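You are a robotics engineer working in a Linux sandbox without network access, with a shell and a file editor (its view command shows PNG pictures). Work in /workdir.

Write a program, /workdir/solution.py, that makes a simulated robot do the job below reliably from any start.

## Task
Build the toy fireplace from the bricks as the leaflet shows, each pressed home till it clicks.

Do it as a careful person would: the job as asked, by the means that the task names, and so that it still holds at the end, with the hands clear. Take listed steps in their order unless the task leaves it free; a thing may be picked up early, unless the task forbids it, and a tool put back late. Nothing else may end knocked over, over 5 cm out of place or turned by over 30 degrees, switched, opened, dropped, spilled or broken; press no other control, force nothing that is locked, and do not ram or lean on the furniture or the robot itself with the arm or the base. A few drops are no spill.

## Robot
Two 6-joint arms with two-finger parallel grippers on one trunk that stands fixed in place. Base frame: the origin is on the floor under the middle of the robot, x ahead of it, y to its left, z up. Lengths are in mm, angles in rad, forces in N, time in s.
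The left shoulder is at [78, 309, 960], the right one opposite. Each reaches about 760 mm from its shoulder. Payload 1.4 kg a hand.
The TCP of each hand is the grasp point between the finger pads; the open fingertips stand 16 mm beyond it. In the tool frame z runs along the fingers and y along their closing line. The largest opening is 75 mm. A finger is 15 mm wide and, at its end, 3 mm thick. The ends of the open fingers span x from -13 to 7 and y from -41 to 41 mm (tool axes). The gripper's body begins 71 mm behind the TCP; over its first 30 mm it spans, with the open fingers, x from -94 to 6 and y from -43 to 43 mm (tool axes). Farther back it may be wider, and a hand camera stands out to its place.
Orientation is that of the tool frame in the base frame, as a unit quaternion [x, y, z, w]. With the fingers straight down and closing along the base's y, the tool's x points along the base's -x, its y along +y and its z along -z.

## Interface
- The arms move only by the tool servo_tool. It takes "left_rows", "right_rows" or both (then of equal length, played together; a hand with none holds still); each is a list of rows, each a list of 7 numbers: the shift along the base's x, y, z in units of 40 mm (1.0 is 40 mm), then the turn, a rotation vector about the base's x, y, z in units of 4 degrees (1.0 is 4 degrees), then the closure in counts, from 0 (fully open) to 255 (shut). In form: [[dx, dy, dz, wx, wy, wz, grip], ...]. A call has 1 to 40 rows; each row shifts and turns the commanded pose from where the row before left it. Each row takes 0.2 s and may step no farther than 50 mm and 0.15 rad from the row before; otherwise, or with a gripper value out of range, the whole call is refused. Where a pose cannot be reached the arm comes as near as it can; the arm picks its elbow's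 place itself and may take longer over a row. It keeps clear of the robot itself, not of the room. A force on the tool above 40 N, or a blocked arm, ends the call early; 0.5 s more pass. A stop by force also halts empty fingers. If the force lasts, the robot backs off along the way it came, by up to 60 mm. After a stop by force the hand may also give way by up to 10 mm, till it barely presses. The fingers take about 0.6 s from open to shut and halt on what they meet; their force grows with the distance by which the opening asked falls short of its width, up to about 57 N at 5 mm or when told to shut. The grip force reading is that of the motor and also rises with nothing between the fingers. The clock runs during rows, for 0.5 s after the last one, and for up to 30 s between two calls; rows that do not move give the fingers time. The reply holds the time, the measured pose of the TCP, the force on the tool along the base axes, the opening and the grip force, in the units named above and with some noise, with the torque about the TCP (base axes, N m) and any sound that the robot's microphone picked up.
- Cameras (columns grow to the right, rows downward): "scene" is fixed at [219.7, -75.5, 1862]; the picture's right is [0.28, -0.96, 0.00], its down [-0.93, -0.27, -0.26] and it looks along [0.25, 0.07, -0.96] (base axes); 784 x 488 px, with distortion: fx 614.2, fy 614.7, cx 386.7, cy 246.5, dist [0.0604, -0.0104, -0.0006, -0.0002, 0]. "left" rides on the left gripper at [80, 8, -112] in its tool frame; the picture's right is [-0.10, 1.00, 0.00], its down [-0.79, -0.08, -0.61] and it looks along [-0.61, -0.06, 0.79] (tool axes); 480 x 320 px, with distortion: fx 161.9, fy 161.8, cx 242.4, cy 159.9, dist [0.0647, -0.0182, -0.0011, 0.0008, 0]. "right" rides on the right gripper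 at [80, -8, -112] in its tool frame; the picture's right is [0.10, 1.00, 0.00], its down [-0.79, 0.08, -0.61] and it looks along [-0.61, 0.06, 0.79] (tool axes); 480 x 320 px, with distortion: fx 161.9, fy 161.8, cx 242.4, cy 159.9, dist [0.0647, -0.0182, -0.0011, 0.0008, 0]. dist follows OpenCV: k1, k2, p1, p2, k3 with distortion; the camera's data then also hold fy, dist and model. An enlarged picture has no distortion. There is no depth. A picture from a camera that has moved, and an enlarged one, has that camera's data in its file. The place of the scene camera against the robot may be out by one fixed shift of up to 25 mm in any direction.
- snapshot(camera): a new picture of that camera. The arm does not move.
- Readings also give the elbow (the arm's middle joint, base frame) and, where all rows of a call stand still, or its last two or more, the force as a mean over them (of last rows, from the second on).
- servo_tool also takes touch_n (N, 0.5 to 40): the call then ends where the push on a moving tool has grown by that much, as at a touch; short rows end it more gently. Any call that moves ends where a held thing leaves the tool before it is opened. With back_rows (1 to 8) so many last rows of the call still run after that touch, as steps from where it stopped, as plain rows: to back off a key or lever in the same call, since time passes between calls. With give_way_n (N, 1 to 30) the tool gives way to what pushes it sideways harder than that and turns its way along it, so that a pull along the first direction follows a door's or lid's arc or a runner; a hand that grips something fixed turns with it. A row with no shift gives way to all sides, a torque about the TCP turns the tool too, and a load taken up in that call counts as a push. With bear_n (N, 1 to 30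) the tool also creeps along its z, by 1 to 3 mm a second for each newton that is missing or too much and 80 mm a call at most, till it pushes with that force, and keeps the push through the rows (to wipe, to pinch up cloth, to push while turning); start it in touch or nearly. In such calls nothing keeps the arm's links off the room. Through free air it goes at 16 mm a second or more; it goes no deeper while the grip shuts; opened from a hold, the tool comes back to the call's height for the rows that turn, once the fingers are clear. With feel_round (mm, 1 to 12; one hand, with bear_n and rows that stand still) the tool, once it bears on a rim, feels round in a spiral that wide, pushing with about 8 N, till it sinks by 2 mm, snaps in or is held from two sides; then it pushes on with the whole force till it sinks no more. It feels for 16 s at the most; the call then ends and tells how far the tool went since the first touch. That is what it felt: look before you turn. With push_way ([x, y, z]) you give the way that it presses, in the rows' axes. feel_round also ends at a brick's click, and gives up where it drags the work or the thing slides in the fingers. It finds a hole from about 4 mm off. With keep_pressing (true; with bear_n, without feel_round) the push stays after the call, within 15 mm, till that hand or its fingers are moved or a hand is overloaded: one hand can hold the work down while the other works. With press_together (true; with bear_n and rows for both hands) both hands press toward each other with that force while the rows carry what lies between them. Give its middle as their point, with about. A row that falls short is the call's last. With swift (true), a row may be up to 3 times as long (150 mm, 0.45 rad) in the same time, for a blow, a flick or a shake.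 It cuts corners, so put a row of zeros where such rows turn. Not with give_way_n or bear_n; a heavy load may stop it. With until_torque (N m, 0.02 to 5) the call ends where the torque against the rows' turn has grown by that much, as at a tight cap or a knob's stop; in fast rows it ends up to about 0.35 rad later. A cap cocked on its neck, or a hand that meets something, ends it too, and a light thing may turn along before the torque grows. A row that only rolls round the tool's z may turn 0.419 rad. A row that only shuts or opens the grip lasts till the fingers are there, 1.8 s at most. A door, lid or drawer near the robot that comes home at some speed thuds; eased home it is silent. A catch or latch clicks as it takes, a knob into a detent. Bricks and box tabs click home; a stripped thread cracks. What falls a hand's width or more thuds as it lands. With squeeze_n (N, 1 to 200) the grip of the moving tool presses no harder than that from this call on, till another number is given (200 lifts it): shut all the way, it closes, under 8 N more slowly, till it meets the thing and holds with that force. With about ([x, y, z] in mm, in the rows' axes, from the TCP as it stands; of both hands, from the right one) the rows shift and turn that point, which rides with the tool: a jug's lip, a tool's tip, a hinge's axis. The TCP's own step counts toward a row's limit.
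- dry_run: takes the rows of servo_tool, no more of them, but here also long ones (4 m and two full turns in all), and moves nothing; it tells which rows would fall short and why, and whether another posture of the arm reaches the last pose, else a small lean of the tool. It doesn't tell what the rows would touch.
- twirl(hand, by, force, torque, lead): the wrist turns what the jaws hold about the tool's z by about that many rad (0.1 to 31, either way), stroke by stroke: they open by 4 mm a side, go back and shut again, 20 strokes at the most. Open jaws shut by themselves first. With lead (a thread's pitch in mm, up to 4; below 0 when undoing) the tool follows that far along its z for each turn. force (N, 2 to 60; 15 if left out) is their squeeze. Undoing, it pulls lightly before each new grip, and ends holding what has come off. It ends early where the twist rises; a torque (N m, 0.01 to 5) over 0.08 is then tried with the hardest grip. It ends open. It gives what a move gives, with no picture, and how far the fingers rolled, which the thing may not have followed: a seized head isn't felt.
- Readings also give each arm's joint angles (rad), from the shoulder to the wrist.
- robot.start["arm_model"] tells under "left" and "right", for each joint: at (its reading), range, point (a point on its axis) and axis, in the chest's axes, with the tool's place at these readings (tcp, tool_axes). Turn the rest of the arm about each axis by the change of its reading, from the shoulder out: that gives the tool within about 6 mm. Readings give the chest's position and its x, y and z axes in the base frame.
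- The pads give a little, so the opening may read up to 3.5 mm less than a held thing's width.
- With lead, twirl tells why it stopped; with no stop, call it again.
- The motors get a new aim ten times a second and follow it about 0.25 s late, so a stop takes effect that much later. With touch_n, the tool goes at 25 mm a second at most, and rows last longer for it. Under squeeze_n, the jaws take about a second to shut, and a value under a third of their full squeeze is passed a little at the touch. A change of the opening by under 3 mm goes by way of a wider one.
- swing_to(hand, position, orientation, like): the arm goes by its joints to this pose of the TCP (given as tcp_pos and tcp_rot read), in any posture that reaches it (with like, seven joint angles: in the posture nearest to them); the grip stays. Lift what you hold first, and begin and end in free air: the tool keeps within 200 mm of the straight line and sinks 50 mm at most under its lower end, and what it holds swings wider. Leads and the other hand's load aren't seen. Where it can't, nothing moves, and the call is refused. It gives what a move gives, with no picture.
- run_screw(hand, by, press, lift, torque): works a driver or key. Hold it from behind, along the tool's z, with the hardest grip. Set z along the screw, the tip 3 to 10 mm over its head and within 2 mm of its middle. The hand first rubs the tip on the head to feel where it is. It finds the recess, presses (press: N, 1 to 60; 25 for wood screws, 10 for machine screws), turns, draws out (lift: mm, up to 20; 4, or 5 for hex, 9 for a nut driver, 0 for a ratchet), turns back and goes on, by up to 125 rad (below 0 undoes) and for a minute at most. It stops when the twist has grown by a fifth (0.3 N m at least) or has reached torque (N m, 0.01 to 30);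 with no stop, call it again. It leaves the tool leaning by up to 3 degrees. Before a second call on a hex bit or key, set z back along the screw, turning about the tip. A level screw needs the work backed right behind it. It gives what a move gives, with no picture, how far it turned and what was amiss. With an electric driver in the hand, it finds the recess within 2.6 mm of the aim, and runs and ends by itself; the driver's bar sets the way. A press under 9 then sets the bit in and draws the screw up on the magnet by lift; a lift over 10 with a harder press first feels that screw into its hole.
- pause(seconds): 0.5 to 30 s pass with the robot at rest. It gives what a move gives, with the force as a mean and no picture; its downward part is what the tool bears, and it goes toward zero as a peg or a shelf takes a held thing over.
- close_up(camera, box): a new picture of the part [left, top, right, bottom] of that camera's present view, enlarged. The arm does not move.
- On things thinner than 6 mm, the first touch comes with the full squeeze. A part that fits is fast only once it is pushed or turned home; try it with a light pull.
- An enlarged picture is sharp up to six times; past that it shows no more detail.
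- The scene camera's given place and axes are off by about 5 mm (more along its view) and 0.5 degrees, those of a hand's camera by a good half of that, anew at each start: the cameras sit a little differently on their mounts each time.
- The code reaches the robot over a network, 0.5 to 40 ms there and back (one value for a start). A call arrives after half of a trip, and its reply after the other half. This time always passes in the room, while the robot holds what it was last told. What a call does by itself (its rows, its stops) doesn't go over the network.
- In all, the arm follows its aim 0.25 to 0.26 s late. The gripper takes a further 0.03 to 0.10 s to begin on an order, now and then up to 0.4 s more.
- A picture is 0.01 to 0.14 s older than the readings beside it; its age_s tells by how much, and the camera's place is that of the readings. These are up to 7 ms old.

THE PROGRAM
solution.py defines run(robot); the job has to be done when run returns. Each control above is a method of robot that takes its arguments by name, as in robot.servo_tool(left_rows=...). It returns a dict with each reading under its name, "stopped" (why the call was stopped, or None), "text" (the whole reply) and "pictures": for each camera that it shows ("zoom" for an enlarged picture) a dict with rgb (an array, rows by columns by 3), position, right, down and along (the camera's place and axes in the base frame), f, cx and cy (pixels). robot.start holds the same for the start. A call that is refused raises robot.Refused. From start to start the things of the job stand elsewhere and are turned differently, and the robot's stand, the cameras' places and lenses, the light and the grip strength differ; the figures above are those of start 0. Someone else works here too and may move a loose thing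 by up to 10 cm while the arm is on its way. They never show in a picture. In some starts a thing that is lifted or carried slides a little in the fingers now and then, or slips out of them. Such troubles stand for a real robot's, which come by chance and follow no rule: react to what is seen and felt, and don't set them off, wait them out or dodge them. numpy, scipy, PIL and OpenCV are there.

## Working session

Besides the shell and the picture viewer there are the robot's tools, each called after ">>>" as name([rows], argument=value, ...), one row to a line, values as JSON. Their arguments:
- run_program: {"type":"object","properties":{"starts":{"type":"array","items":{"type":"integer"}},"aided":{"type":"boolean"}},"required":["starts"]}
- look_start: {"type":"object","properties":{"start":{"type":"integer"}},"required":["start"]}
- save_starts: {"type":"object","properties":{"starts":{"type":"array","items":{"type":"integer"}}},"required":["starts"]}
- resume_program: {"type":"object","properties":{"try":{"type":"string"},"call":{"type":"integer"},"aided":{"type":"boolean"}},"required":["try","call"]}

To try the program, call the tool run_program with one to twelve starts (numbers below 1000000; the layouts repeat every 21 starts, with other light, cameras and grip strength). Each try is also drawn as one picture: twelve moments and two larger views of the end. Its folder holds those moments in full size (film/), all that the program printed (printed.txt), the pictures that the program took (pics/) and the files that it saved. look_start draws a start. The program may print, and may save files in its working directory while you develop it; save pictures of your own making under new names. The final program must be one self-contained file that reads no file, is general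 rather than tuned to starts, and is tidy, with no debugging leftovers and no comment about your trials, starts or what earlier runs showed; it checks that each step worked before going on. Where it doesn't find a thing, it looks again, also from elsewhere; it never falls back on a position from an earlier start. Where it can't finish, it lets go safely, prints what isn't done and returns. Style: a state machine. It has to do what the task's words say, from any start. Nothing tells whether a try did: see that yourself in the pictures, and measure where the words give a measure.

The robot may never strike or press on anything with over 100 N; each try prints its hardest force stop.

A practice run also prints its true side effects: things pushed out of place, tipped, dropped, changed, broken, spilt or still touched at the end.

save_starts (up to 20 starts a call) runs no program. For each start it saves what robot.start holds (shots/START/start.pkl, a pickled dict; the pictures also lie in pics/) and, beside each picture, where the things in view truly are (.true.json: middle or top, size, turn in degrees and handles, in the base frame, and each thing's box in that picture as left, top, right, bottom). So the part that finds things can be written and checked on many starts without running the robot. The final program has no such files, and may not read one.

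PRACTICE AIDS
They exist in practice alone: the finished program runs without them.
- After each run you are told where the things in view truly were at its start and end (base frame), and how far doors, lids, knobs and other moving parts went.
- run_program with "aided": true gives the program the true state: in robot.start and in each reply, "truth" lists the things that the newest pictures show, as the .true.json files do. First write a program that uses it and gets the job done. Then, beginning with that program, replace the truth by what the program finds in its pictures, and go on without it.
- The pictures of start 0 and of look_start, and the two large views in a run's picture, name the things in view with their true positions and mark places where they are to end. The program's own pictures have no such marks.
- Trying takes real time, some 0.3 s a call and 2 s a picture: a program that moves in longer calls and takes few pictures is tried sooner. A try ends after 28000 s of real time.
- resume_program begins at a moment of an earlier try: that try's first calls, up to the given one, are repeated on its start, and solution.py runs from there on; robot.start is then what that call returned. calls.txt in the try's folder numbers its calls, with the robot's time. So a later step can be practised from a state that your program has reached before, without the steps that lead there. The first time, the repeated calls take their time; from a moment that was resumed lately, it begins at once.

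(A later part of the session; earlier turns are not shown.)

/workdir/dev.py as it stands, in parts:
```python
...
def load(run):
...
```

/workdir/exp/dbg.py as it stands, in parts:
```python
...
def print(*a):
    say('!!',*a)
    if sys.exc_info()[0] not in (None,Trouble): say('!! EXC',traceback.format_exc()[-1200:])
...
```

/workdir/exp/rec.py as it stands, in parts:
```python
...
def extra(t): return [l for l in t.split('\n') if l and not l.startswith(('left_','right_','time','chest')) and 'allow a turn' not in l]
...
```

>>> run_program(starts=[27,29,21,22,23,24,28,30,31], aided=true)

```text
start 27: the program ran to its end; ended at 1025 s after 670 calls; force stops 0; side effects: none; picture: runs/026_start27/film.png
truly, at the start (base frame, mm): green base plate middle [483.0, -186.0, 745.0], turned -92.0 degrees; black one-by-four brick middle [426.0, -22.0, 752.0], turned 95.0 degrees; black one-by-four brick middle [512.0, -345.0, 752.0], turned 8.0 degrees; orange two-by-two sloped brick middle [323.0, -244.0, 752.0], turned 98.0 degrees; beige two-by-three building plate middle [338.0, -46.0, 745.0], turned 178.0 degrees; beige two-by-three building plate middle [491.0, -473.0, 745.0], turned -122.0 degrees; red two-by-two brick middle [405.0, 330.0, 752.0], turned -64.0 degrees; red two-by-two brick middle [454.0, 108.0, 752.0], turned 18.0 degrees; red two-by-two brick middle [555.0, 126.0, 752.0], turned 76.0 degrees; red two-by-two brick middle [308.0, -299.0, 752.0], turned -144.0 degrees; white two-by-six arch brick middle [380.0, -336.0, 752.0], turned 70.0 degrees; white one-by-two brick middle [585.0, -302.0, 752.0], turned -4.0 degrees; white one-by-two brick middle [558.0, -64.0, 752.0], turned 147.0 degrees; brown two-by-four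 building plate middle [590.0, -151.0, 745.0], turned 83.0 degrees; brown two-by-four building plate middle [369.0, 133.0, 745.0], turned -23.0 degrees; grey two-by-two sloped brick middle [427.0, -481.0, 752.0], turned -12.0 degrees
truly, at the end (base frame, mm): green base plate middle [489.0, -192.0, 745.0], turned -92.0 degrees; black one-by-four brick middle [529.0, -194.0, 758.0], turned -92.0 degrees; black one-by-four brick middle [529.0, -194.0, 777.0], turned -92.0 degrees; orange two-by-two sloped brick middle [505.0, -193.0, 758.0], turned 178.0 degrees; beige two-by-three building plate middle [474.0, -168.0, 752.0], turned 88.0 degrees; beige two-by-three building plate middle [472.0, -216.0, 752.0], turned 88.0 degrees; red two-by-two brick middle [507.0, -145.0, 777.0], turned -92.0 degrees; red two-by-two brick middle [504.0, -241.0, 758.0], turned -2.0 degrees; red two-by-two brick middle [503.0, -241.0, 777.0], turned -2.0 degrees; red two-by-two brick middle [507.0, -145.0, 758.0], turned -2.0 degrees; white two-by-six arch brick middle [505.0, -193.0, 796.0], turned 88.0 degrees; white one-by-two brick middle [507.0, -137.0, 797.0], turned -2.0 degrees; white one-by-two brick middle [503.0, -249.0, 796.0], turned 178.0 degrees; brown two-by-four building plate middle [506.0, -161.0, 809.0], turned 88.0 degrees; brown two-by-four building plate middle [504.0, -225.0, 809.0], turned 88.0 degrees; grey two-by-two sloped brick middle [505.0, -209.0, 822.0], turned -92.0 degrees
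built 19 latched 19 finished True calls 670 real 1591

start 29: the program ran to its end; ended at 547 s after 278 calls; force stops 0; side effects: toy fireplace is still touched; picture: runs/026_start29/film.png
truly, at the start (base frame, mm): green base plate middle [391.0, -15.0, 745.0], turned -90.0 degrees; black one-by-four brick middle [363.0, 436.0, 752.0], turned 23.0 degrees; black one-by-four brick middle [397.0, -333.0, 752.0], turned 27.0 degrees; orange two-by-two sloped brick middle [295.0, -110.0, 752.0], turned -78.0 degrees; beige two-by-three building plate middle [485.0, 27.0, 745.0], turned 25.0 degrees; beige two-by-three building plate middle [486.0, -153.0, 745.0], turned -83.0 degrees; red two-by-two brick middle [348.0, 254.0, 752.0], turned 29.0 degrees; red two-by-two brick middle [519.0, 261.0, 752.0], turned 8.0 degrees; red two-by-two brick middle [565.0, 341.0, 752.0], turned 68.0 degrees; red two-by-two brick middle [234.0, -114.0, 752.0], turned 107.0 degrees; white two-by-six arch brick middle [360.0, -251.0, 752.0], turned 152.0 degrees; white one-by-two brick middle [507.0, -387.0, 752.0], turned -102.0 degrees; white one-by-two brick middle [499.0, 130.0, 752.0], turned 159.0 degrees; brown two-by-four building plate middle [412.0, 136.0, 745.0], turned -68.0 degrees; brown two-by-four building plate middle [249.0, 159.0, 745.0], turned -48.0 degrees; grey two-by-two sloped brick middle [244.0, -294.0, 752.0], turned -84.0 degrees
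truly, at the end (base frame, mm): green base plate middle [404.0, -14.0, 869.0], turned -91.0 degrees; black one-by-four brick middle [368.0, -13.0, 847.0], turned -91.0 degrees; black one-by-four brick middle [354.0, -13.0, 860.0], turned 89.0 degrees; orange two-by-two sloped brick middle [384.0, -14.0, 865.0], turned -3.0 degrees; beige two-by-three building plate middle [485.0, 27.0, 745.0], turned 25.0 degrees; beige two-by-three building plate middle [406.0, -39.0, 887.0], turned -91.0 degrees; red two-by-two brick middle [348.0, 254.0, 752.0], turned 29.0 degrees; red two-by-two brick middle [519.0, 261.0, 752.0], turned 8.0 degrees; red two-by-two brick middle [565.0, 341.0, 752.0], turned 68.0 degrees; red two-by-two brick middle [234.0, -114.0, 752.0], turned 107.0 degrees; white two-by-six arch brick middle [360.0, -251.0, 752.0], turned 152.0 degrees; white one-by-two brick middle [507.0, -387.0, 752.0], turned -102.0 degrees; white one-by-two brick middle [499.0, 130.0, 752.0], turned 159.0 degrees; brown two-by-four building plate middle [412.0, 136.0, 745.0], turned -68.0 degrees; brown two-by-four building plate middle [249.0, 159.0, 745.0], turned -48.0 degrees; grey two-by-two sloped brick middle [244.0, -294.0, 752.0], turned -84.0 degrees
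built 3 latched 3 finished False calls 278 real 892

start 21: the program ran to its end; ended at 937 s after 656 calls; force stops 0; side effects: toy fireplace is still touched; picture: runs/026_start21/film.png
truly, at the start (base frame, mm): green base plate middle [513.0, -189.0, 745.0], turned 11.0 degrees; black one-by-four brick middle [440.0, 114.0, 752.0], turned 2.0 degrees; black one-by-four brick middle [504.0, -386.0, 752.0], turned 1.0 degrees; orange two-by-two sloped brick middle [650.0, -438.0, 752.0], turned -59.0 degrees; beige two-by-three building plate middle [674.0, -12.0, 745.0], turned 171.0 degrees; beige two-by-three building plate middle [436.0, -562.0, 745.0], turned 89.0 degrees; red two-by-two brick middle [426.0, 19.0, 752.0], turned 54.0 degrees; red two-by-two brick middle [413.0, 202.0, 752.0], turned -71.0 degrees; red two-by-two brick middle [575.0, -72.0, 752.0], turned -59.0 degrees; red two-by-two brick middle [544.0, -483.0, 752.0], turned 84.0 degrees; white two-by-six arch brick middle [624.0, -349.0, 752.0], turned -61.0 degrees; white one-by-two brick middle [376.0, -468.0, 752.0], turned -131.0 degrees; white one-by-two brick middle [545.0, 119.0, 752.0], turned 24.0 degrees; brown two-by-four building plate middle [535.0, 255.0, 745.0], turned -16.0 degrees; brown two-by-four building plate middle [618.0, 272.0, 745.0], turned 74.0 degrees; grey two-by-two sloped brick middle [480.0, -432.0, 752.0], turned -125.0 degrees
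truly, at the end (base frame, mm): green base plate middle [304.0, -191.0, 1012.0], turned -89.0 degrees; black one-by-four brick middle [260.0, -192.0, 1038.0], turned -90.0 degrees; black one-by-four brick middle [263.0, -192.0, 1019.0], turned -89.0 degrees; orange two-by-two sloped brick middle [287.0, -192.0, 1023.0], turned 1.0 degrees; beige two-by-three building plate middle [319.0, -215.0, 1020.0], turned 91.0 degrees; beige two-by-three building plate middle [319.0, -167.0, 1020.0], turned -89.0 degrees; red two-by-two brick middle [287.0, -240.0, 1022.0], turned 91.0 degrees; red two-by-two brick middle [413.0, 202.0, 752.0], turned -71.0 degrees; red two-by-two brick middle [575.0, -72.0, 752.0], turned -59.0 degrees; red two-by-two brick middle [286.0, -144.0, 1022.0], turned 1.0 degrees; white two-by-six arch brick middle [624.0, -349.0, 752.0], turned -61.0 degrees; white one-by-two brick middle [376.0, -468.0, 752.0], turned -131.0 degrees; white one-by-two brick middle [545.0, 119.0, 752.0], turned 24.0 degrees; brown two-by-four building plate middle [535.0, 255.0, 745.0], turned -16.0 degrees; brown two-by-four building plate middle [618.0, 272.0, 745.0], turned 74.0 degrees; grey two-by-two sloped brick middle [480.0, -432.0, 752.0], turned -125.0 degrees
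built 6 latched 6 finished False calls 656 real 1598

start 22: the program ran to its end; ended at 1043 s after 695 calls; force stops 0; side effects: none; picture: runs/026_start22/film.png
truly, at the start (base frame, mm): green base plate middle [524.0, -258.0, 745.0], turned -167.0 degrees; black one-by-four brick middle [374.0, 268.0, 752.0], turned 6.0 degrees; black one-by-four brick middle [410.0, -378.0, 752.0], turned -111.0 degrees; orange two-by-two sloped brick middle [472.0, -659.0, 752.0], turned 0.0 degrees; beige two-by-three building plate middle [566.0, 19.0, 745.0], turned -16.0 degrees; beige two-by-three building plate middle [580.0, -463.0, 745.0], turned 5.0 degrees; red two-by-two brick middle [469.0, 183.0, 752.0], turned -135.0 degrees; red two-by-two brick middle [412.0, -21.0, 752.0], turned 85.0 degrees; red two-by-two brick middle [408.0, 52.0, 752.0], turned 20.0 degrees; red two-by-two brick middle [587.0, -378.0, 752.0], turned -105.0 degrees; white two-by-six arch brick middle [347.0, -509.0, 752.0], turned 83.0 degrees; white one-by-two brick middle [376.0, -304.0, 752.0], turned -18.0 degrees; white one-by-two brick middle [559.0, -65.0, 752.0], turned 48.0 degrees; brown two-by-four building plate middle [375.0, -237.0, 745.0], turned -152.0 degrees; brown two-by-four building plate middle [503.0, -131.0, 745.0], turned 84.0 degrees; grey two-by-two sloped brick middle [494.0, -501.0, 752.0], turned -179.0 degrees
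truly, at the end (base frame, mm): green base plate middle [520.0, -259.0, 745.0], turned -168.0 degrees; black one-by-four brick middle [511.0, -220.0, 777.0], turned 12.0 degrees; black one-by-four brick middle [511.0, -220.0, 758.0], turned -168.0 degrees; orange two-by-two sloped brick middle [516.0, -243.0, 758.0], turned -78.0 degrees; beige two-by-three building plate middle [499.0, -280.0, 752.0], turned 12.0 degrees; beige two-by-three building plate middle [546.0, -270.0, 752.0], turned -168.0 degrees; red two-by-two brick middle [563.0, -234.0, 777.0], turned -168.0 degrees; red two-by-two brick middle [469.0, -253.0, 758.0], turned 12.0 degrees; red two-by-two brick middle [563.0, -234.0, 758.0], turned -78.0 degrees; red two-by-two brick middle [469.0, -253.0, 777.0], turned -78.0 degrees; white two-by-six arch brick middle [516.0, -243.0, 797.0], turned -168.0 degrees; white one-by-two brick middle [461.0, -255.0, 797.0], turned 102.0 degrees; white one-by-two brick middle [571.0, -232.0, 797.0], turned 102.0 degrees; brown two-by-four building plate middle [485.0, -250.0, 809.0], turned -168.0 degrees; brown two-by-four building plate middle [548.0, -237.0, 809.0], turned 12.0 degrees; grey two-by-two sloped brick middle [501.0, -246.0, 822.0], turned -168.0 degrees
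built 19 latched 19 finished True calls 695 real 1651

start 23: the program ran to its end; ended at 1167 s after 751 calls; force stops 0; side effects: none; picture: runs/026_start23/film.png
truly, at the start (base frame, mm): green base plate middle [531.0, -170.0, 745.0], turned -89.0 degrees; black one-by-four brick middle [405.0, 37.0, 752.0], turned 88.0 degrees; black one-by-four brick middle [539.0, -359.0, 752.0], turned -106.0 degrees; orange two-by-two sloped brick middle [475.0, -375.0, 752.0], turned 86.0 degrees; beige two-by-three building plate middle [491.0, -30.0, 745.0], turned 4.0 degrees; beige two-by-three building plate middle [423.0, -45.0, 745.0], turned 90.0 degrees; red two-by-two brick middle [708.0, 96.0, 752.0], turned -79.0 degrees; red two-by-two brick middle [463.0, 301.0, 752.0], turned -17.0 degrees; red two-by-two brick middle [590.0, 37.0, 752.0], turned 1.0 degrees; red two-by-two brick middle [621.0, -210.0, 752.0], turned 72.0 degrees; white two-by-six arch brick middle [371.0, -365.0, 752.0], turned -115.0 degrees; white one-by-two brick middle [381.0, -262.0, 752.0], turned 137.0 degrees; white one-by-two brick middle [650.0, -35.0, 752.0], turned -167.0 degrees; brown two-by-four building plate middle [426.0, 214.0, 745.0], turned -38.0 degrees; brown two-by-four building plate middle [406.0, -151.0, 745.0], turned -64.0 degrees; grey two-by-two sloped brick middle [454.0, -485.0, 752.0], turned -26.0 degrees
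truly, at the end (base frame, mm): green base plate middle [532.0, -174.0, 745.0], turned -91.0 degrees; black one-by-four brick middle [572.0, -175.0, 777.0], turned -91.0 degrees; black one-by-four brick middle [572.0, -174.0, 758.0], turned -91.0 degrees; orange two-by-two sloped brick middle [548.0, -174.0, 758.0], turned 179.0 degrees; beige two-by-three building plate middle [515.0, -198.0, 752.0], turned 89.0 degrees; beige two-by-three building plate middle [516.0, -150.0, 752.0], turned 89.0 degrees; red two-by-two brick middle [547.0, -222.0, 777.0], turned -1.0 degrees; red two-by-two brick middle [547.0, -222.0, 758.0], turned -91.0 degrees; red two-by-two brick middle [548.0, -126.0, 777.0], turned 89.0 degrees; red two-by-two brick middle [548.0, -126.0, 758.0], turned 89.0 degrees; white two-by-six arch brick middle [548.0, -174.0, 797.0], turned -91.0 degrees; white one-by-two brick middle [548.0, -118.0, 796.0], turned -1.0 degrees; white one-by-two brick middle [547.0, -230.0, 797.0], turned -1.0 degrees; brown two-by-four building plate middle [547.0, -206.0, 809.0], turned 89.0 degrees; brown two-by-four building plate middle [548.0, -142.0, 809.0], turned -91.0 degrees; grey two-by-two sloped brick middle [548.0, -158.0, 822.0], turned 89.0 degrees
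built 19 latched 19 finished True calls 751 real 1743

start 24: the program ran to its end; ended at 1165 s after 747 calls; force stops 0; side effects: none; picture: runs/026_start24/film.png
truly, at the start (base frame, mm): green base plate middle [506.0, -114.0, 745.0], turned 97.0 degrees; black one-by-four brick middle [689.0, 91.0, 752.0], turned 13.0 degrees; black one-by-four brick middle [404.0, -231.0, 752.0], turned -67.0 degrees; orange two-by-two sloped brick middle [374.0, -543.0, 752.0], turned 51.0 degrees; beige two-by-three building plate middle [562.0, 113.0, 745.0], turned 146.0 degrees; beige two-by-three building plate middle [504.0, -548.0, 745.0], turned 65.0 degrees; red two-by-two brick middle [485.0, 170.0, 752.0], turned -47.0 degrees; red two-by-two brick middle [569.0, 216.0, 752.0], turned -173.0 degrees; red two-by-two brick middle [557.0, 299.0, 752.0], turned -21.0 degrees; red two-by-two brick middle [425.0, -426.0, 752.0], turned -35.0 degrees; white two-by-six arch brick middle [540.0, -313.0, 752.0], turned -160.0 degrees; white one-by-two brick middle [397.0, -155.0, 752.0], turned -112.0 degrees; white one-by-two brick middle [408.0, -85.0, 752.0], turned 168.0 degrees; brown two-by-four building plate middle [466.0, 247.0, 745.0], turned -80.0 degrees; brown two-by-four building plate middle [608.0, -36.0, 745.0], turned -105.0 degrees; grey two-by-two sloped brick middle [417.0, -364.0, 752.0], turned -104.0 degrees
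truly, at the end (base frame, mm): green base plate middle [512.0, -110.0, 745.0], turned 98.0 degrees; black one-by-four brick middle [551.0, -104.0, 777.0], turned -82.0 degrees; black one-by-four brick middle [551.0, -104.0, 758.0], turned -82.0 degrees; orange two-by-two sloped brick middle [527.0, -108.0, 758.0], turned -172.0 degrees; beige two-by-three building plate middle [499.0, -136.0, 752.0], turned 98.0 degrees; beige two-by-three building plate middle [493.0, -88.0, 752.0], turned 98.0 degrees; red two-by-two brick middle [534.0, -155.0, 758.0], turned -172.0 degrees; red two-by-two brick middle [521.0, -60.0, 777.0], turned 8.0 degrees; red two-by-two brick middle [534.0, -155.0, 777.0], turned -82.0 degrees; red two-by-two brick middle [521.0, -60.0, 758.0], turned 8.0 degrees; white two-by-six arch brick middle [528.0, -108.0, 796.0], turned 98.0 degrees; white one-by-two brick middle [520.0, -52.0, 796.0], turned -172.0 degrees; white one-by-two brick middle [535.0, -163.0, 796.0], turned 8.0 degrees; brown two-by-four building plate middle [532.0, -139.0, 809.0], turned -82.0 degrees; brown two-by-four building plate middle [523.0, -76.0, 809.0], turned -82.0 degrees; grey two-by-two sloped brick middle [530.0, -123.0, 822.0], turned -82.0 degrees
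built 19 latched 19 finished True calls 747 real 1772

start 28: the program ran to its end; ended at 1181 s after 749 calls; force stops 0; side effects: none; picture: runs/026_start28/film.png
truly, at the start (base frame, mm): green base plate middle [549.0, 90.0, 745.0], turned -93.0 degrees; black one-by-four brick middle [383.0, 31.0, 752.0], turned 164.0 degrees; black one-by-four brick middle [551.0, -290.0, 752.0], turned 30.0 degrees; orange two-by-two sloped brick middle [481.0, -250.0, 752.0], turned 97.0 degrees; beige two-by-three building plate middle [471.0, 269.0, 745.0], turned 63.0 degrees; beige two-by-three building plate middle [337.0, -331.0, 745.0], turned -134.0 degrees; red two-by-two brick middle [600.0, 376.0, 752.0], turned -94.0 degrees; red two-by-two brick middle [311.0, -2.0, 752.0], turned 109.0 degrees; red two-by-two brick middle [388.0, 290.0, 752.0], turned -92.0 degrees; red two-by-two brick middle [403.0, -165.0, 752.0], turned 92.0 degrees; white two-by-six arch brick middle [331.0, -219.0, 752.0], turned -104.0 degrees; white one-by-two brick middle [399.0, -80.0, 752.0], turned -165.0 degrees; white one-by-two brick middle [395.0, 413.0, 752.0], turned -9.0 degrees; brown two-by-four building plate middle [510.0, 443.0, 745.0], turned -4.0 degrees; brown two-by-four building plate middle [391.0, 158.0, 745.0], turned 52.0 degrees; grey two-by-two sloped brick middle [428.0, -441.0, 752.0], turned -167.0 degrees
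truly, at the end (base frame, mm): green base plate middle [502.0, 131.0, 745.0], turned -92.0 degrees; black one-by-four brick middle [542.0, 129.0, 758.0], turned -92.0 degrees; black one-by-four brick middle [542.0, 129.0, 777.0], turned -92.0 degrees; orange two-by-two sloped brick middle [518.0, 130.0, 758.0], turned 178.0 degrees; beige two-by-three building plate middle [486.0, 155.0, 752.0], turned 88.0 degrees; beige two-by-three building plate middle [485.0, 107.0, 752.0], turned 88.0 degrees; red two-by-two brick middle [516.0, 82.0, 758.0], turned -92.0 degrees; red two-by-two brick middle [519.0, 178.0, 758.0], turned 178.0 degrees; red two-by-two brick middle [519.0, 178.0, 777.0], turned -2.0 degrees; red two-by-two brick middle [516.0, 82.0, 777.0], turned 88.0 degrees; white two-by-six arch brick middle [517.0, 130.0, 796.0], turned 88.0 degrees; white one-by-two brick middle [519.0, 186.0, 796.0], turned -2.0 degrees; white one-by-two brick middle [516.0, 74.0, 796.0], turned -2.0 degrees; brown two-by-four building plate middle [516.0, 98.0, 809.0], turned 88.0 degrees; brown two-by-four building plate middle [518.0, 162.0, 809.0], turned -92.0 degrees; grey two-by-two sloped brick middle [517.0, 114.0, 822.0], turned -92.0 degrees
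built 19 latched 19 finished True calls 749 real 1796

start 30: the program ran to its end; ended at 821 s after 599 calls; force stops 0; side effects: toy fireplace is still touched; picture: runs/026_start30/film.png
truly, at the start (base frame, mm): green base plate middle [548.0, -183.0, 745.0], turned -108.0 degrees; black one-by-four brick middle [440.0, 319.0, 752.0], turned -100.0 degrees; black one-by-four brick middle [628.0, -434.0, 752.0], turned -87.0 degrees; orange two-by-two sloped brick middle [565.0, -526.0, 752.0], turned 4.0 degrees; beige two-by-three building plate middle [405.0, 181.0, 745.0], turned -153.0 degrees; beige two-by-three building plate middle [484.0, -49.0, 745.0], turned -171.0 degrees; red two-by-two brick middle [626.0, -52.0, 752.0], turned 4.0 degrees; red two-by-two brick middle [604.0, 219.0, 752.0], turned -132.0 degrees; red two-by-two brick middle [424.0, 97.0, 752.0], turned 111.0 degrees; red two-by-two brick middle [493.0, -487.0, 752.0], turned -115.0 degrees; white two-by-six arch brick middle [472.0, -348.0, 752.0], turned 54.0 degrees; white one-by-two brick middle [650.0, -124.0, 752.0], turned -50.0 degrees; white one-by-two brick middle [573.0, -29.0, 752.0], turned -140.0 degrees; brown two-by-four building plate middle [498.0, 31.0, 745.0], turned -55.0 degrees; brown two-by-four building plate middle [684.0, 94.0, 745.0], turned -143.0 degrees; grey two-by-two sloped brick middle [583.0, -334.0, 752.0], turned 83.0 degrees
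truly, at the end (base frame, mm): green base plate middle [278.0, -126.0, 1035.0], turned -177.0 degrees; black one-by-four brick middle [275.0, -86.0, 1048.0], turned -177.0 degrees; black one-by-four brick middle [272.0, -86.0, 1067.0], turned 3.0 degrees; orange two-by-two sloped brick middle [276.0, -110.0, 1048.0], turned -87.0 degrees; beige two-by-three building plate middle [302.0, -141.0, 1045.0], turned 3.0 degrees; beige two-by-three building plate middle [254.0, -143.0, 1038.0], turned 3.0 degrees; red two-by-two brick middle [626.0, -52.0, 752.0], turned 4.0 degrees; red two-by-two brick middle [604.0, 219.0, 752.0], turned -132.0 degrees; red two-by-two brick middle [424.0, 97.0, 752.0], turned 111.0 degrees; red two-by-two brick middle [493.0, -487.0, 752.0], turned -115.0 degrees; white two-by-six arch brick middle [472.0, -348.0, 752.0], turned 54.0 degrees; white one-by-two brick middle [635.0, -192.0, 752.0], turned -43.0 degrees; white one-by-two brick middle [573.0, -29.0, 752.0], turned -140.0 degrees; brown two-by-four building plate middle [498.0, 31.0, 745.0], turned -55.0 degrees; brown two-by-four building plate middle [630.0, 110.0, 745.0], turned -143.0 degrees; grey two-by-two sloped brick middle [583.0, -334.0, 752.0], turned 83.0 degrees
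built 4 latched 4 finished False calls 599 real 1451

start 31: the program ran to its end; ended at 1231 s after 794 calls; force stops 0; side effects: none; picture: runs/026_start31/film.png
truly, at the start (base frame, mm): green base plate middle [552.0, -141.0, 745.0], turned 98.0 degrees; black one-by-four brick middle [622.0, 60.0, 752.0], turned 134.0 degrees; black one-by-four brick middle [412.0, -514.0, 752.0], turned -135.0 degrees; orange two-by-two sloped brick middle [447.0, -263.0, 752.0], turned -129.0 degrees; beige two-by-three building plate middle [459.0, 279.0, 745.0], turned 39.0 degrees; beige two-by-three building plate middle [673.0, -99.0, 745.0], turned 113.0 degrees; red two-by-two brick middle [478.0, 44.0, 752.0], turned -175.0 degrees; red two-by-two brick middle [377.0, 43.0, 752.0], turned 29.0 degrees; red two-by-two brick middle [460.0, 109.0, 752.0], turned 131.0 degrees; red two-by-two brick middle [627.0, -307.0, 752.0], turned 78.0 degrees; white two-by-six arch brick middle [521.0, -421.0, 752.0], turned 87.0 degrees; white one-by-two brick middle [478.0, -316.0, 752.0], turned 173.0 degrees; white one-by-two brick middle [393.0, 374.0, 752.0], turned -178.0 degrees; brown two-by-four building plate middle [574.0, 177.0, 745.0], turned 95.0 degrees; brown two-by-four building plate middle [551.0, 32.0, 745.0], turned 96.0 degrees; grey two-by-two sloped brick middle [487.0, -512.0, 752.0], turned -132.0 degrees
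truly, at the end (base frame, mm): green base plate middle [507.0, -143.0, 745.0], turned 98.0 degrees; black one-by-four brick middle [546.0, -138.0, 777.0], turned 98.0 degrees; black one-by-four brick middle [546.0, -137.0, 758.0], turned 98.0 degrees; orange two-by-two sloped brick middle [522.0, -141.0, 758.0], turned -172.0 degrees; beige two-by-three building plate middle [494.0, -169.0, 752.0], turned -82.0 degrees; beige two-by-three building plate middle [487.0, -122.0, 752.0], turned -82.0 degrees; red two-by-two brick middle [529.0, -188.0, 758.0], turned -172.0 degrees; red two-by-two brick middle [515.0, -93.0, 758.0], turned 8.0 degrees; red two-by-two brick middle [515.0, -93.0, 777.0], turned -172.0 degrees; red two-by-two brick middle [529.0, -188.0, 777.0], turned -172.0 degrees; white two-by-six arch brick middle [522.0, -141.0, 796.0], turned -82.0 degrees; white one-by-two brick middle [514.0, -86.0, 796.0], turned 8.0 degrees; white one-by-two brick middle [530.0, -196.0, 796.0], turned 8.0 degrees; brown two-by-four building plate middle [518.0, -109.0, 809.0], turned 98.0 degrees; brown two-by-four building plate middle [527.0, -173.0, 809.0], turned 98.0 degrees; grey two-by-two sloped brick middle [525.0, -157.0, 822.0], turned -82.0 degrees
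built 19 latched 19 finished True calls 794 real 1922
```

```bash
cd /workdir; ./st.py 026; tail -40 runs/026_start29/log.txt | cut -c1-200
```

```text
026_start21 gre~:D yel~: bei~:K ora~:K bla:P bla~: bla:P ora~: ora:OpR bei:|P bei~: bei:n|P red:P red:PO|Opr|pr|prX!!!!!!!!!
      432 !! CARRY: the base plate is not where it was
      459 !! FIND_PLATE: the base plate is nowhere to be seen
      486 !! FIND_PLATE: the base plate is nowhere to be seen
      513 !! FIND_PLATE: the base plate is nowhere to be seen
      540 !! FIND_PLATE: the base plate is nowhere to be seen
      567 !! FIND_PLATE: the base plate is nowhere to be seen
      597 !! FIND_PLATE: the base plate is nowhere to be seen
      626 !! FIND_PLATE: the base plate is nowhere to be seen
      654 !! FIND_PLATE: the base plate is nowhere to be seen
026_start22 bla:P bla~: bla:P ora~: ora:OpRO|P bei:|P bei~: bei:|nP red:P red:P red:nP red~: red:P whi:nnnP whi:nP whi~: whi:P bro:P bro:P gre:P gre:nnnpOR gre:P yel:nP yel~: yel:nP
      694 !! The fireplace is built.
026_start23 red~: gre~: red~:K bla:nP bla:P ora:nnP bei:|nP bei:|nP red:P red~: red:P red~: red:nnP red~: red:P whi:P whi:nP whi~: whi:P bro:P bro~: bro:P gre:P gre:P yel~: yel:P gre:P yel~:! yel~: yel:P
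      690 !! PICK: the yellow round brick is not where it was
      750 !! The fireplace is built.
026_start24 gre~: bro~: bla~:K bla:P bla~: bla:nP ora:P bei:nn|P bei~: bei:|P red:P red~: red:nP red~: red:P red~: red:P whi:nnP whi:P whi:P bro:nP bro~: bro:P gre:pR gre:PO|n yel:nP yel:P gre:P
      746 !! The fireplace is built.
026_start27 bro~: bla:P bla:P ora:nP bei:|P bei:|P red:P red:nPO| red~: red:P red~: red:P whi:P whi:P whi:P bro:P bro:nP gre:npR gre:pR gre:P yel:P yel~: yel:pnnP
      669 !! The fireplace is built.
026_start28 gre~:D gre~:K bla:PO bla~: bla:P ora~: ora:P bei:nn|P bei~: bei:|P red:P red:nnnP red:P red~: red:nP whi:nP whi~: whi:P whi:P bro:nP bro:P gre~: gre:P gre~: gre:pOr| gre~: gre:nP yel:nnP yel:P
      748 !! The fireplace is built.
026_start29 bla:nP bla:nP ora:P bei:!!!!!!!!!
      197 !! SEAT: the fingers do not open
      206 !! RECOVER: the fingers do not open
      215 !! RECOVER: the fingers do not open
      224 !! RECOVER: the fingers do not open
      233 !! RECOVER: the fingers do not open
      242 !! RECOVER: the fingers do not open
      251 !! RECOVER: the fingers do not open
      260 !! RECOVER: the fingers do not open
      269 !! RECOVER: the fingers do not open
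026_start30 gre~:D whi~: bro~:K bla~: bla:P bla~: bla:nnP ora~: ora:pR bei:|P bei~: bei:O|pr|pr|prX!!!!!!!!!
      370 !! CARRY: the base plate is not where it was
      398 !! FIND_PLATE: the base plate is nowhere to be seen
      426 !! FIND_PLATE: the base plate is nowhere to be seen
      454 !! FIND_PLATE: the base plate is nowhere to be seen
      482 !! FIND_PLATE: the base plate is nowhere to be seen
      509 !! FIND_PLATE: the base plate is nowhere to be seen
      539 !! FIND_PLATE: the base plate is nowhere to be seen
      568 !! FIND_PLATE: the base plate is nowhere to be seen
      597 !! FIND_PLATE: the base plate is nowhere to be seen
026_start31 gre~: gre~:D bei~: bla:P bla~: bla:P ora:nnP bei~: bei:|P bei~: bei:n|P red:P red:P red~: red:P red~: red:P whi:P whi:nnnnpnP whi~: whi:P bro~: bro:P bro~: bro:P gre:OpOR gre:nnOpR yel:P gre:nnnP yel~: yel:nP
      793 !! The fireplace is built.
    159 gauge  [-5.59 0.42 13.34] [2.2 1.7 -0.1] F -2 [374.1 -20.8 742.8] 90.0 H [-0.1 0.1 1.3 0.2 -0.5 0.2]
    161 gauge [0.78 0.83] [0.10 -2.20 10.36] [0.0 -0.0 0.3] F -1 [374.0 -21.1 742.9] 90.0 H [-0.0 0.1 1.3 0.2 -0.5 0.2]
161 CARRY -> SEAT
    163 gauge [0.73 0.80 0.80] [-0.36 -0.74 6.95] [0.2 -0.1 0.4] F -1 [373.6 -21.1 743.1] 90.0 H [-0.1 0.1 1.3 0.2 -0.5 0.2]
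    165 gauge [0.72 0.75 0.75] [-0.01 -0.09 3.76] [-0.4 -0.2 -0.0] F 3 [374.9 -20.8 742.5] 90.0 H [-0.0 0.1 1.3 0.2 -0.4 0.2]
    166 push 3 ['click']
169 SEAT -> CHECK
    170 gauge [0.78 0.41 0.80] [-0.01 0.12 1.39] [-0.4 0.1 0.0] F -1 [374.4 -19.3 742.4] 89.8
170 CHECK -> CHOOSE
170 CHOOSE -> PICK
===== 3 beige 2x3 plate right spin 90 tilt 0 [0.0 0.0 3.0] [475 -156 -83] GOAL
    172 sight [0.89] [1.9 -7.1 36.3 -1.8 -0.7 -0.5] z -0.6
    174 sight [0.87] [0.8 -0.6 11.5 0.1 -0.3 -0.2] z -0.6
    176 sight [0.88] [1.3 -0.7 -0.2 0.1 -0.2 -0.1] z -0.8
178 PICK -> CARRY
    180 hand [0.88] [-0.1 0.7 0.4 0.1 0.2 0.1] w 46.5
    181 model [0.79] [374.8 -20.2 742.3] 89.9
    184 gauge [0.83 0.92] [0.71 -1.56 9.72] [-0.5 0.2 0.3] F 2 [375.8 -21.5 742.4] 89.6 H [-0.1 0.8 0.5 0.2 0.1 0.1]
184 CARRY -> SEAT
    186 gauge [0.82 0.92] [0.40 -0.59 6.85] [-0.1 0.3 0.3] F 2 [376.0 -21.8 742.6] 89.6 H [-0.1 0.7 0.5 0.2 0.1 0.1]
    188 gauge [0.82 0.91] [-0.02 -0.25 3.01] [0.4 -0.2 0.0] F 2 [376.0 -22.4 741.9] 89.5 H [-0.1 0.8 0.5 0.2 0.1 0.1]
197 SEAT -> None
!! SEAT: the fingers do not open
206 RECOVER -> None
!! RECOVER: the fingers do not open
215 RECOVER -> None
!! RECOVER: the fingers do not open
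224 RECOVER -> None
!! RECOVER: the fingers do not open
233 RECOVER -> None
!! RECOVER: the fingers do not open
242 RECOVER -> None
!! RECOVER: the fingers do not open
251 RECOVER -> None
!! RECOVER: the fingers do not open
260 RECOVER -> None
!! RECOVER: the fingers do not open
269 RECOVER -> None
!! RECOVER: the fingers do not open
278 RECOVER -> None
```

```bash
cd /workdir && cat lg.sh; ./lg.sh 026_start21 365 433 | cut -c1-190; echo; ./lg.sh 026_start30 310 371 | cut -c1-190
```

```text
#!/bin/bash
# lg.sh run from to : log lines between call numbers
awk -v a=$2 -v b=$3 '{n=$1+0; if(n>0) c=n; if(c>=a&&c<=b) print}' /workdir/runs/$1/log.txt | sed -e 's/^ */ /' -e 's/-0\.0\b/0/g' -e 's/\b0\.\([0-9]\)/.\1/g'
 366 gauge [.78 .79 .79] [-.29 .86 6.81] [-.3 -.2 -.1] F 0 [462.9 -179.7 742.7] -169.1 H [-.3 .1 2.7 -.1 .0 .4]
 368 gauge [.78 .78 .78] [.15 -.33 2.94] [-.2 0 .2] F 1 [462.1 -178.1 742.5] -169.2 H [-.2 .1 2.6 -.2 0 .4]
 369 push 7 ['click']
 play 375 right ['heard: pop']
 376 SEAT -> CHECK
 377 gauge [.78 .48 .87] [.07 -.25 .27] [.2 -.4 .0] F -2 [460.4 -178.9 743.3] -169.2
 377 CHECK -> PRESS
 379 gauge [.78 .86 .87] [-.06 -.16 .53] [.1 -.1 0] F -2 [460.8 -180.2 743.4] -169.3
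 381 gauge [.79 .82 .83] [-.11 -.18 .59] [.2 .2 -.1] F 1 [461.1 -180.3 742.4] -169.4
 383 gauge [.79 .79 .79] [-.11 -.13 .73] [.1 .0 -.2] F 1 [460.8 -178.9 742.7] -169.3
 play 384 right ['heard: pop']
 385 gauge [.78 .77 .78] [-.15 -.10 .71] [-.1 .5 -.2] F 4 [460.5 -178.4 742.0] -169.2
 386 push 6 []
 387 gauge [.78 .81 .81] [-.23 -.02 .05] [-.4 .6 -.2] F 8 [460.8 -179.2 741.8] -169.4
 388 rock 6 []
 389 gauge [.78 .80 .81] [-.26 .02 .34] [-.6 .5 -.4] F 5 [460.4 -177.7 742.2] -169.2
 391 PRESS -> CHECK
 392 gauge [.78 .87 .87] [-.03 -.14 -.22] [-.6 .0 0] F -1 [460.2 -178.4 743.1] -169.1
 392 CHECK -> PRESS
 394 gauge [.87 .48 .92] [-.06 .23 .07] [0 0 -.1] F 0 [461.7 -180.7 742.4] -169.5
 396 gauge [.90 .51 .91] [.00 .23 .36] [.0 .1 -.1] F 1 [462.0 -179.6 742.2] -169.4
 398 gauge [.90 .90 .91] [.01 .25 .39] [.1 .2 -.2] F 1 [461.9 -179.2 742.1] -169.4
 400 gauge [.90 .76 .91] [.03 .22 .46] [.1 .2 -.1] F 6 [462.1 -178.9 741.6] -169.2
 401 push 6 []
 402 gauge [.90 .90 .90] [.00 .20 .37] [.0 .1 -.1] F 6 [462.1 -178.2 741.7] -169.2
 403 rock 6 []
 404 gauge [.90 .90 .90] [.01 .21 .32] [0 .0 -.1] F 7 [462.1 -178.5 741.5] -169.2
 406 PRESS -> CHECK
 407 gauge [.86 .92 .92] [-.10 .23 -.01] [.1 .0 -.1] F -2 [461.5 -179.7 742.8] -169.4
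 407 CHECK -> PRESS
 409 gauge [.81 .88 .91] [.04 .03 .30] [.3 .0 .0] F -1 [462.6 -181.6 742.7] -169.4
 411 gauge [.82 .90 .90] [.12 .10 .26] [.4 -.3 -.1] F 2 [462.8 -181.1 742.4] -169.2
 413 gauge [.81 .89 .89] [.04 .15 .16] [.4 -.1 .1] F 1 [462.7 -180.9 742.6] -169.2
 415 gauge [.81 .87 .88] [.02 .09 .27] [.4 0 .1] F 4 [462.5 -181.5 742.1] -169.2
 416 push 6 []
 417 gauge [.80 .87 .88] [-.03 .14 .18] [.4 .1 .1] F 8 [462.4 -181.3 741.3] -169.1
 418 rock 6 []
 419 gauge [.81 .88 .88] [-.02 .13 .15] [.4 .0 .1] F 6 [462.2 -180.7 741.8] -169.1
 421 PRESS -> CHECK
 422 gauge [.82 .91 .91] [-.00 .11 .16] [.4 .1 0] F -1 [462.3 -180.3 742.6] -169.2
 422 CHECK -> RETAKE
 424 model [.80] [460.6 -178.7 743.0] -169.1
 426 model [.78] [460.7 -178.2 743.1] -169.1
 429 RETAKE -> CARRY
 431 hand [.83] [-1.2 -.1 -5.2 -.3 -.7 -.2] w 30.5
 432 model [.39] [460.7 -178.2 743.1] -169.1
 432 CARRY -> None
 !! CARRY: the base plate is not where it was

 310 gauge [.82 .85] [-.10 -.01 3.55] [.2 .2 .1] F 1 [496.5 -204.0 740.2] 70.9 H [-1.2 .1 1.3 .2 .1 .4]
 play 312 right ['heard: pop']
 313 SEAT -> CHECK
 314 gauge [.82 .41 .94] [-.15 -.05 3.99] [-.3 -.1 .1] F -1 [498.3 -204.4 741.9] 70.8
 314 CHECK -> PRESS
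 316 gauge [.83 .45 .94] [-.17 -.05 3.98] [-.3 -.1 .0] F -0 [496.7 -204.7 741.1] 70.8
 318 gauge [.81 .91 .91] [-.31 -.09 4.04] [-.6 -.1 -.1] F -0 [496.2 -204.6 741.1] 70.9
 320 gauge [.80 .90 .90] [-.27 -.07 4.03] [-.4 -.2 0] F 1 [496.2 -204.1 740.6] 70.9
 323 gauge [.81 .85 .90] [-.24 -.06 3.51] [-.3 -.6 0] F 6 [495.2 -202.5 739.5] 71.1
 324 push 4 []
 325 gauge [.80 .89 .90] [-.38 -.05 .52] [-.2 -.2 .0] F 7 [495.2 -203.2 739.4] 71.0
 326 rock 4 []
 327 gauge [.80 .90 .90] [-.37 -.02 .45] [-.1 0 .1] F 6 [495.1 -203.2 739.4] 71.0
 329 PRESS -> CHECK
 330 gauge [.83 .94 .94] [-.18 -.01 .34] [-.1 -.2 .1] F -1 [496.4 -203.1 741.2] 71.1
 330 CHECK -> PRESS
 332 gauge [.83 .94 .94] [-.34 -.02 .68] [0 .0 .1] F -0 [497.2 -203.3 741.5] 71.0
 334 gauge [.82 .89 .89] [-.32 -.06 .57] [-.2 -.1 .1] F 0 [496.6 -204.3 741.2] 70.9
 336 gauge [.82 .89 .89] [-.22 -.07 .41] [-.2 -.3 0] F -0 [496.7 -204.2 741.3] 70.9
 338 gauge [.80 .89 .91] [-.42 -.09 .71] [-.2 -.1 0] F 2 [496.1 -203.8 740.3] 70.9
 339 push 4 []
 340 gauge [.81 .89 .90] [-.34 -.07 .61] [-.3 -.2 .1] F 5 [496.4 -203.4 739.8] 71.0
 341 rock 4 []
 342 gauge [.81 .90 .90] [-.38 -.07 .61] [-.2 0 .1] F 6 [496.1 -202.5 739.8] 71.0
 344 PRESS -> CHECK
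 345 gauge [.83 .39 .94] [-.33 -.03 .64] [-.1 .1 .1] F -0 [498.3 -204.6 741.8] 70.9
 345 CHECK -> PRESS
 347 gauge [.82 .48 .94] [-.26 -.00 .35] [-.1 -.1 .1] F -0 [496.2 -204.6 741.4] 70.9
 349 gauge [.79 .92 .92] [-.25 -.02 .23] [-.1 -.1 .0] F 0 [495.8 -205.1 740.5] 70.9
 351 gauge [.79 .52 .88] [-.25 -.02 .24] [-.1 -.1 0] F 0 [495.4 -204.4 740.6] 71.0
 353 gauge [.79 .86 .87] [-.45 -.05 .40] [-.1 0 0] F 4 [494.7 -204.9 739.9] 70.9
 354 push 4 []
 355 gauge [.80 .88 .88] [-.36 -.04 .32] [0 -.1 0] F 4 [494.6 -205.3 739.6] 70.9
 356 rock 4 []
 357 gauge [.78 .85 .86] [-.37 -.04 .32] [0 -.1 0] F 7 [493.9 -204.0 739.2] 71.1
 359 PRESS -> CHECK
 360 gauge [.81 .52 .94] [-.18 -.01 .22] [-.1 -.2 .0] F -1 [495.1 -202.4 741.0] 71.2
 360 CHECK -> RETAKE
 362 model [.81] [496.6 -203.4 741.1] 71.1
 364 model [.78] [496.6 -204.3 740.8] 71.0
 367 RETAKE -> CARRY
 369 hand [.78] [-.5 .1 -3.4 .1 -.4 .1] w 30.3
 370 model [.33] [496.6 -204.3 740.8] 71.0
 370 CARRY -> None
 !! CARRY: the base plate is not where it was
```

```bash
cd /workdir && cat > tmp/h1.py <<'EOF'
from dev import *
run=sys.argv[1]; a,b=int(sys.argv[2]),int(sys.argv[3])
st,L=pickle.load(open(f'runs/{run}/log.pkl','rb'))
for n in range(a,b+1):
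    name,k,r=L[n-1]
    if name!='servo_tool': continue
    side='left' if 'left_rows' in k else 'right'
    rows=np.array(k[side+'_rows'])
    print(n,side[0],len(rows),'ask %.1f'%(75*(1-rows[-1,6]/255)),'w',r[side+'_width'],'gf',r[side+'_gripper_force'],r[side+'_tcp_pos'],r[side+'_contact_force'],r.get('heard'),extra(r['text']))
EOF
./py tmp/h1.py 026_start29 175 216
```

```text
175 r 5 ask 65.6 w 65.6 gf 0.0 [486.4, -148.5, 755.5] [-3.7, -1.2, 3.8] None []
177 r 3 ask 0.0 w 46.5 gf 59.4 [486.3, -148.2, 755.5] [-3.5, -0.4, 2.5] None []
178 r 6 ask 0.0 w 46.5 gf 59.6 [485.5, -148.6, 785.5] [0.1, 0.1, -1.6] None []
179 r 8 ask 0.0 w 46.5 gf 59.6 [400.8, -29.8, 821.1] [3.8, 2.1, -0.2] None []
182 r 4 ask 0.0 w 46.5 gf 59.6 [403.5, -29.9, 821.5] [-3.3, -3.1, 0.0] None []
183 r 12 ask 0.0 w 46.5 gf 59.7 [402.0, -31.3, 772.9] [-1.0, 0.0, 2.0] None []
185 r 4 ask 0.0 w 46.5 gf 59.5 [401.5, -31.7, 769.9] [-3.5, -2.9, 2.0] None []
187 r 7 ask 0.0 w 46.5 gf 59.7 [401.1, -32.7, 765.5] [-5.7, -4.3, 2.3] None []
189 r 3 ask 0.0 w 46.5 gf 59.7 [401.9, -32.4, 766.0] [-4.1, -3.0, 1.6] None []
190 r 3 ask 56.6 w 49.7 gf 0.1 [402.1, -32.6, 765.5] [-3.3, -1.3, 0.1] None []
191 r 3 ask 56.6 w 49.7 gf 0.1 [403.0, -32.3, 767.4] [-1.8, -2.0, -0.6] None []
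192 r 3 ask 57.1 w 49.7 gf 0.1 [403.1, -32.2, 767.5] [-1.2, -0.8, 0.3] None []
193 r 3 ask 57.1 w 49.7 gf 0.1 [403.0, -32.5, 769.8] [2.2, 1.9, -1.1] None []
194 r 3 ask 59.6 w 49.9 gf 0.1 [403.1, -32.4, 770.2] [0.7, 0.5, -2.2] None []
195 r 3 ask 59.6 w 49.9 gf 0.0 [403.0, -32.0, 771.8] [1.0, 1.3, -2.0] None []
196 r 3 ask 62.6 w 50.1 gf 0.1 [403.1, -31.9, 772.2] [1.0, 0.4, -1.5] None []
197 r 3 ask 62.6 w 50.1 gf 0.2 [403.3, -32.1, 774.9] [1.3, 0.6, -2.2] None []
198 r 3 ask 62.6 w 50.1 gf 0.0 [403.3, -32.1, 775.0] [2.5, 0.7, -1.9] None []
199 r 3 ask 56.6 w 49.8 gf 0.0 [403.5, -31.9, 775.8] [2.1, 0.9, -2.1] None []
200 r 3 ask 56.6 w 49.8 gf 0.1 [402.9, -32.5, 779.6] [5.7, 6.0, -3.7] None []
201 r 3 ask 57.1 w 49.8 gf 0.1 [402.8, -32.5, 779.5] [1.0, 0.3, -1.0] None []
202 r 3 ask 57.1 w 49.8 gf 0.1 [402.8, -32.7, 782.4] [0.0, -0.7, -1.5] None []
203 r 3 ask 59.6 w 49.9 gf 0.1 [403.0, -32.0, 783.2] [-1.8, -1.6, -1.0] None []
204 r 3 ask 59.6 w 49.9 gf 0.0 [403.6, -31.9, 786.1] [2.0, 0.9, -3.8] None []
205 r 3 ask 62.6 w 49.9 gf 0.1 [404.1, -31.0, 786.8] [-1.1, -1.1, -0.4] None []
206 r 3 ask 62.6 w 49.9 gf 0.1 [404.1, -31.0, 789.2] [-1.1, 0.4, -1.8] None []
207 r 3 ask 62.6 w 49.9 gf 0.1 [404.1, -31.0, 789.2] [0.1, -0.5, -1.7] None []
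208 r 3 ask 56.6 w 49.8 gf 0.0 [404.5, -30.4, 790.4] [1.7, 0.1, -1.4] None []
209 r 3 ask 56.6 w 49.8 gf 0.1 [405.0, -30.2, 793.9] [0.9, 1.9, -1.7] None []
210 r 3 ask 57.1 w 49.8 gf 0.0 [405.2, -30.1, 794.0] [0.6, -0.2, -1.5] None []
211 r 3 ask 57.1 w 49.8 gf 0.1 [405.2, -30.5, 796.4] [0.1, 0.2, -1.7] None []
212 r 3 ask 59.6 w 50.0 gf 0.1 [405.5, -30.2, 797.3] [-0.2, -0.3, -1.0] None []
213 r 3 ask 59.6 w 50.0 gf 0.1 [405.4, -30.4, 800.5] [2.7, 2.7, -0.9] None []
214 r 3 ask 62.6 w 50.0 gf 0.1 [405.6, -30.5, 801.2] [0.2, 1.2, -2.0] None []
215 r 3 ask 62.6 w 50.0 gf 0.1 [405.2, -30.8, 804.8] [0.9, 0.3, -1.5] None []
216 r 3 ask 62.6 w 50.0 gf 0.0 [405.2, -30.7, 804.9] [0.0, 0.6, -2.2] None []
```

```bash
cd /workdir && ./py tmp/h1.py 026_start21 362 392; ./lg.sh 026_start21 346 365 | cut -c1-190; echo; ./py tmp/h1.py 026_start30 305 326;  ./lg.sh 026_start30 288 310 | cut -c1-190
```

```text
363 r 5 ask 0.0 w 30.9 gf 57.2 [414.1, -212.8, 772.9] [-2.0, -2.1, 1.0] None []
365 r 3 ask 0.0 w 30.9 gf 57.3 [415.8, -211.2, 772.8] [-2.5, -0.8, 0.4] None []
367 r 7 ask 0.0 w 30.9 gf 56.8 [414.3, -208.6, 768.8] [-2.0, -1.4, 1.3] None []
369 r 13 ask 0.0 w 30.9 gf 57.4 [414.1, -208.3, 764.8] [1.3, -1.6, 8.7] click ['heard: click']
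370 r 3 ask 0.0 w 30.9 gf 57.4 [414.7, -208.6, 765.6] [-1.5, -2.2, 3.5] None []
371 r 3 ask 40.6 w 33.9 gf 0.0 [414.7, -208.8, 765.6] [-2.7, -1.2, 2.4] None []
372 r 3 ask 40.6 w 33.9 gf 0.1 [415.2, -208.0, 766.7] [1.2, -0.4, -1.1] None []
373 r 3 ask 41.1 w 33.9 gf 0.1 [415.2, -208.0, 766.7] [0.8, 0.1, -1.7] None []
374 r 3 ask 41.1 w 33.9 gf 0.1 [414.8, -208.5, 768.5] [0.7, 0.0, -2.4] None []
375 r 3 ask 43.6 w 43.9 gf 0.2 [415.4, -208.0, 770.2] [-1.1, -0.6, -0.6] pop ['heard: pop']
376 r 9 ask 43.6 w 43.9 gf 0.0 [416.4, -206.8, 837.2] [-0.7, 0.4, -1.6] None []
378 r 3 ask 13.0 w 12.9 gf 0.0 [412.4, -209.6, 844.1] [0.4, 0.7, -1.7] None []
380 r 13 ask 13.0 w 12.9 gf 0.1 [413.4, -211.8, 794.7] [-0.2, 0.1, 0.7] None []
382 r 5 ask 13.0 w 12.9 gf 0.0 [413.1, -211.2, 787.8] [-0.7, 0.5, 0.7] None []
384 r 7 ask 13.0 w 12.9 gf 0.1 [412.0, -210.8, 786.4] [-2.2, -1.2, 4.4] pop ['heard: pop']
386 r 13 ask 13.0 w 12.9 gf 0.0 [412.1, -212.0, 785.2] [-0.2, 0.7, 8.5] click ['heard: click']
388 r 25 ask 13.0 w 12.7 gf 0.0 [412.2, -210.3, 785.7] [0.4, 0.2, 5.1] None []
390 r 3 ask 13.0 w 12.8 gf 0.0 [412.5, -210.2, 786.6] [-4.1, -2.9, 2.2] None []
391 r 8 ask 13.0 w 12.8 gf 0.1 [413.1, -210.1, 842.0] [0.1, 0.0, -0.8] None []
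 346 gauge [.79 .87 .88] [-.08 -.23 -.19] [-.4 .1 .1] F 1 [462.2 -180.8 743.3] -169.1
 346 CHECK -> CHOOSE
 346 CHOOSE -> PICK
 ===== 6 red 2x2 brick right spin 0 tilt 0 [.0 .0 7.5] [549 -477 85] GOAL
 348 sight [.88] [-1.2 0 34.6 -.2 .2 -.3] z -.9
 350 sight [.84] [-.3 -1.1 19.2 .1 0 -.3] z -.3
 352 sight [.84] [.2 2.0 -2.8 .4 -.1 .1] z -.2
 354 sight [.83] [-.3 -.6 .1 .1 .0 .0] z -.1
 356 PICK -> CARRY
 358 hand [.79] [-.2 -.1 2.5 -.6 .4 .3] w 30.9
 359 model [.82] [462.5 -179.9 742.8] -169.1
 362 gauge [.78 .79 .79] [3.56 2.74 11.23] [-.1 .0 .2] F 2 [463.1 -180.5 742.6] -169.2 H [-.3 -.1 2.7 -.4 .3 .2]
 362 CARRY -> SEAT
 364 gauge [.78 .78 .79] [1.61 1.93 6.92] [-.2 -.3 -.1] F 1 [463.0 -179.9 742.6] -169.1 H [-.4 .0 2.8 -.2 .1 .4]

305 r 12 ask 0.0 w 30.8 gf 58.7 [543.2, -165.3, 778.8] [-4.6, -1.9, -0.3] None []
307 r 5 ask 0.0 w 30.8 gf 59.2 [539.8, -166.8, 771.2] [7.1, 2.5, -0.9] None []
309 r 7 ask 0.0 w 30.8 gf 59.2 [539.4, -166.2, 770.0] [-5.6, -1.7, 1.4] None []
311 r 3 ask 0.0 w 30.8 gf 59.3 [540.2, -166.9, 770.6] [-5.8, -1.8, -0.4] None []
312 r 3 ask 40.6 w 40.8 gf 0.7 [540.5, -166.8, 771.4] [0.5, 0.3, 1.1] pop ['heard: pop']
313 r 9 ask 40.6 w 40.8 gf 0.1 [541.0, -168.2, 839.2] [-1.8, -1.2, -1.2] None []
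315 r 5 ask 13.0 w 12.8 gf 0.1 [541.0, -168.2, 838.0] [1.1, 0.6, -0.2] None []
317 r 12 ask 13.0 w 12.8 gf 0.0 [539.6, -169.6, 788.2] [-1.5, -0.3, -0.2] None []
319 r 4 ask 13.0 w 12.8 gf 0.0 [540.3, -168.6, 786.1] [-3.7, -1.9, 0.9] None []
321 r 3 ask 13.0 w 12.8 gf 0.0 [539.2, -167.7, 783.3] [3.2, 0.6, 1.0] None []
322 r 7 ask 13.0 w 12.5 gf 0.1 [538.7, -166.8, 781.3] [4.9, 0.7, 6.4] None []
324 r 13 ask 13.0 w 12.5 gf 0.1 [539.3, -167.4, 777.6] [-6.0, -2.3, 6.6] click ['heard: click']
326 r 25 ask 13.0 w 12.8 gf 0.1 [539.2, -167.3, 777.5] [-5.7, -2.1, 6.1] None []
 291 sight [.90] [-.2 .1 29.9 .1 .0 -.3] z .2
 291 SET_DOWN -> CHOOSE
 291 CHOOSE -> PICK
 ===== 4 beige 2x3 plate right spin 0 tilt 0 [.0 .0 3.0] [420 -60 30] GOAL
 294 sight [.90] [-3.8 .6 33.2 0 -.1 -.1] z .1
 296 sight [.89] [-.3 .4 11.3 0 -.1 .0] z .2
 298 sight [.91] [.9 -.4 -.5 -.1 .0 0] z .0
 300 PICK -> CARRY
 302 hand [.78] [-.9 .1 .8 .1 .2 .3] w 30.8
 303 model [.83] [497.3 -204.6 741.3] 70.9
 306 gauge [.83 .84] [2.37 -3.10 11.36] [.0 -.1 .1] F -0 [496.5 -204.5 740.7] 71.0 H [-1.1 .1 1.1 .2 0 .4]
 306 CARRY -> SEAT
 308 gauge [.82 .85] [-.08 -.01 3.83] [.2 .2 .2] F -1 [496.9 -204.2 741.2] 70.9 H [-1.2 .1 1.2 .2 .0 .4]
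 310 gauge [.82 .85] [-.10 -.01 3.55] [.2 .2 .1] F 1 [496.5 -204.0 740.2] 70.9 H [-1.2 .1 1.3 .2 .1 .4]
 play 312 right ['heard: pop']
```

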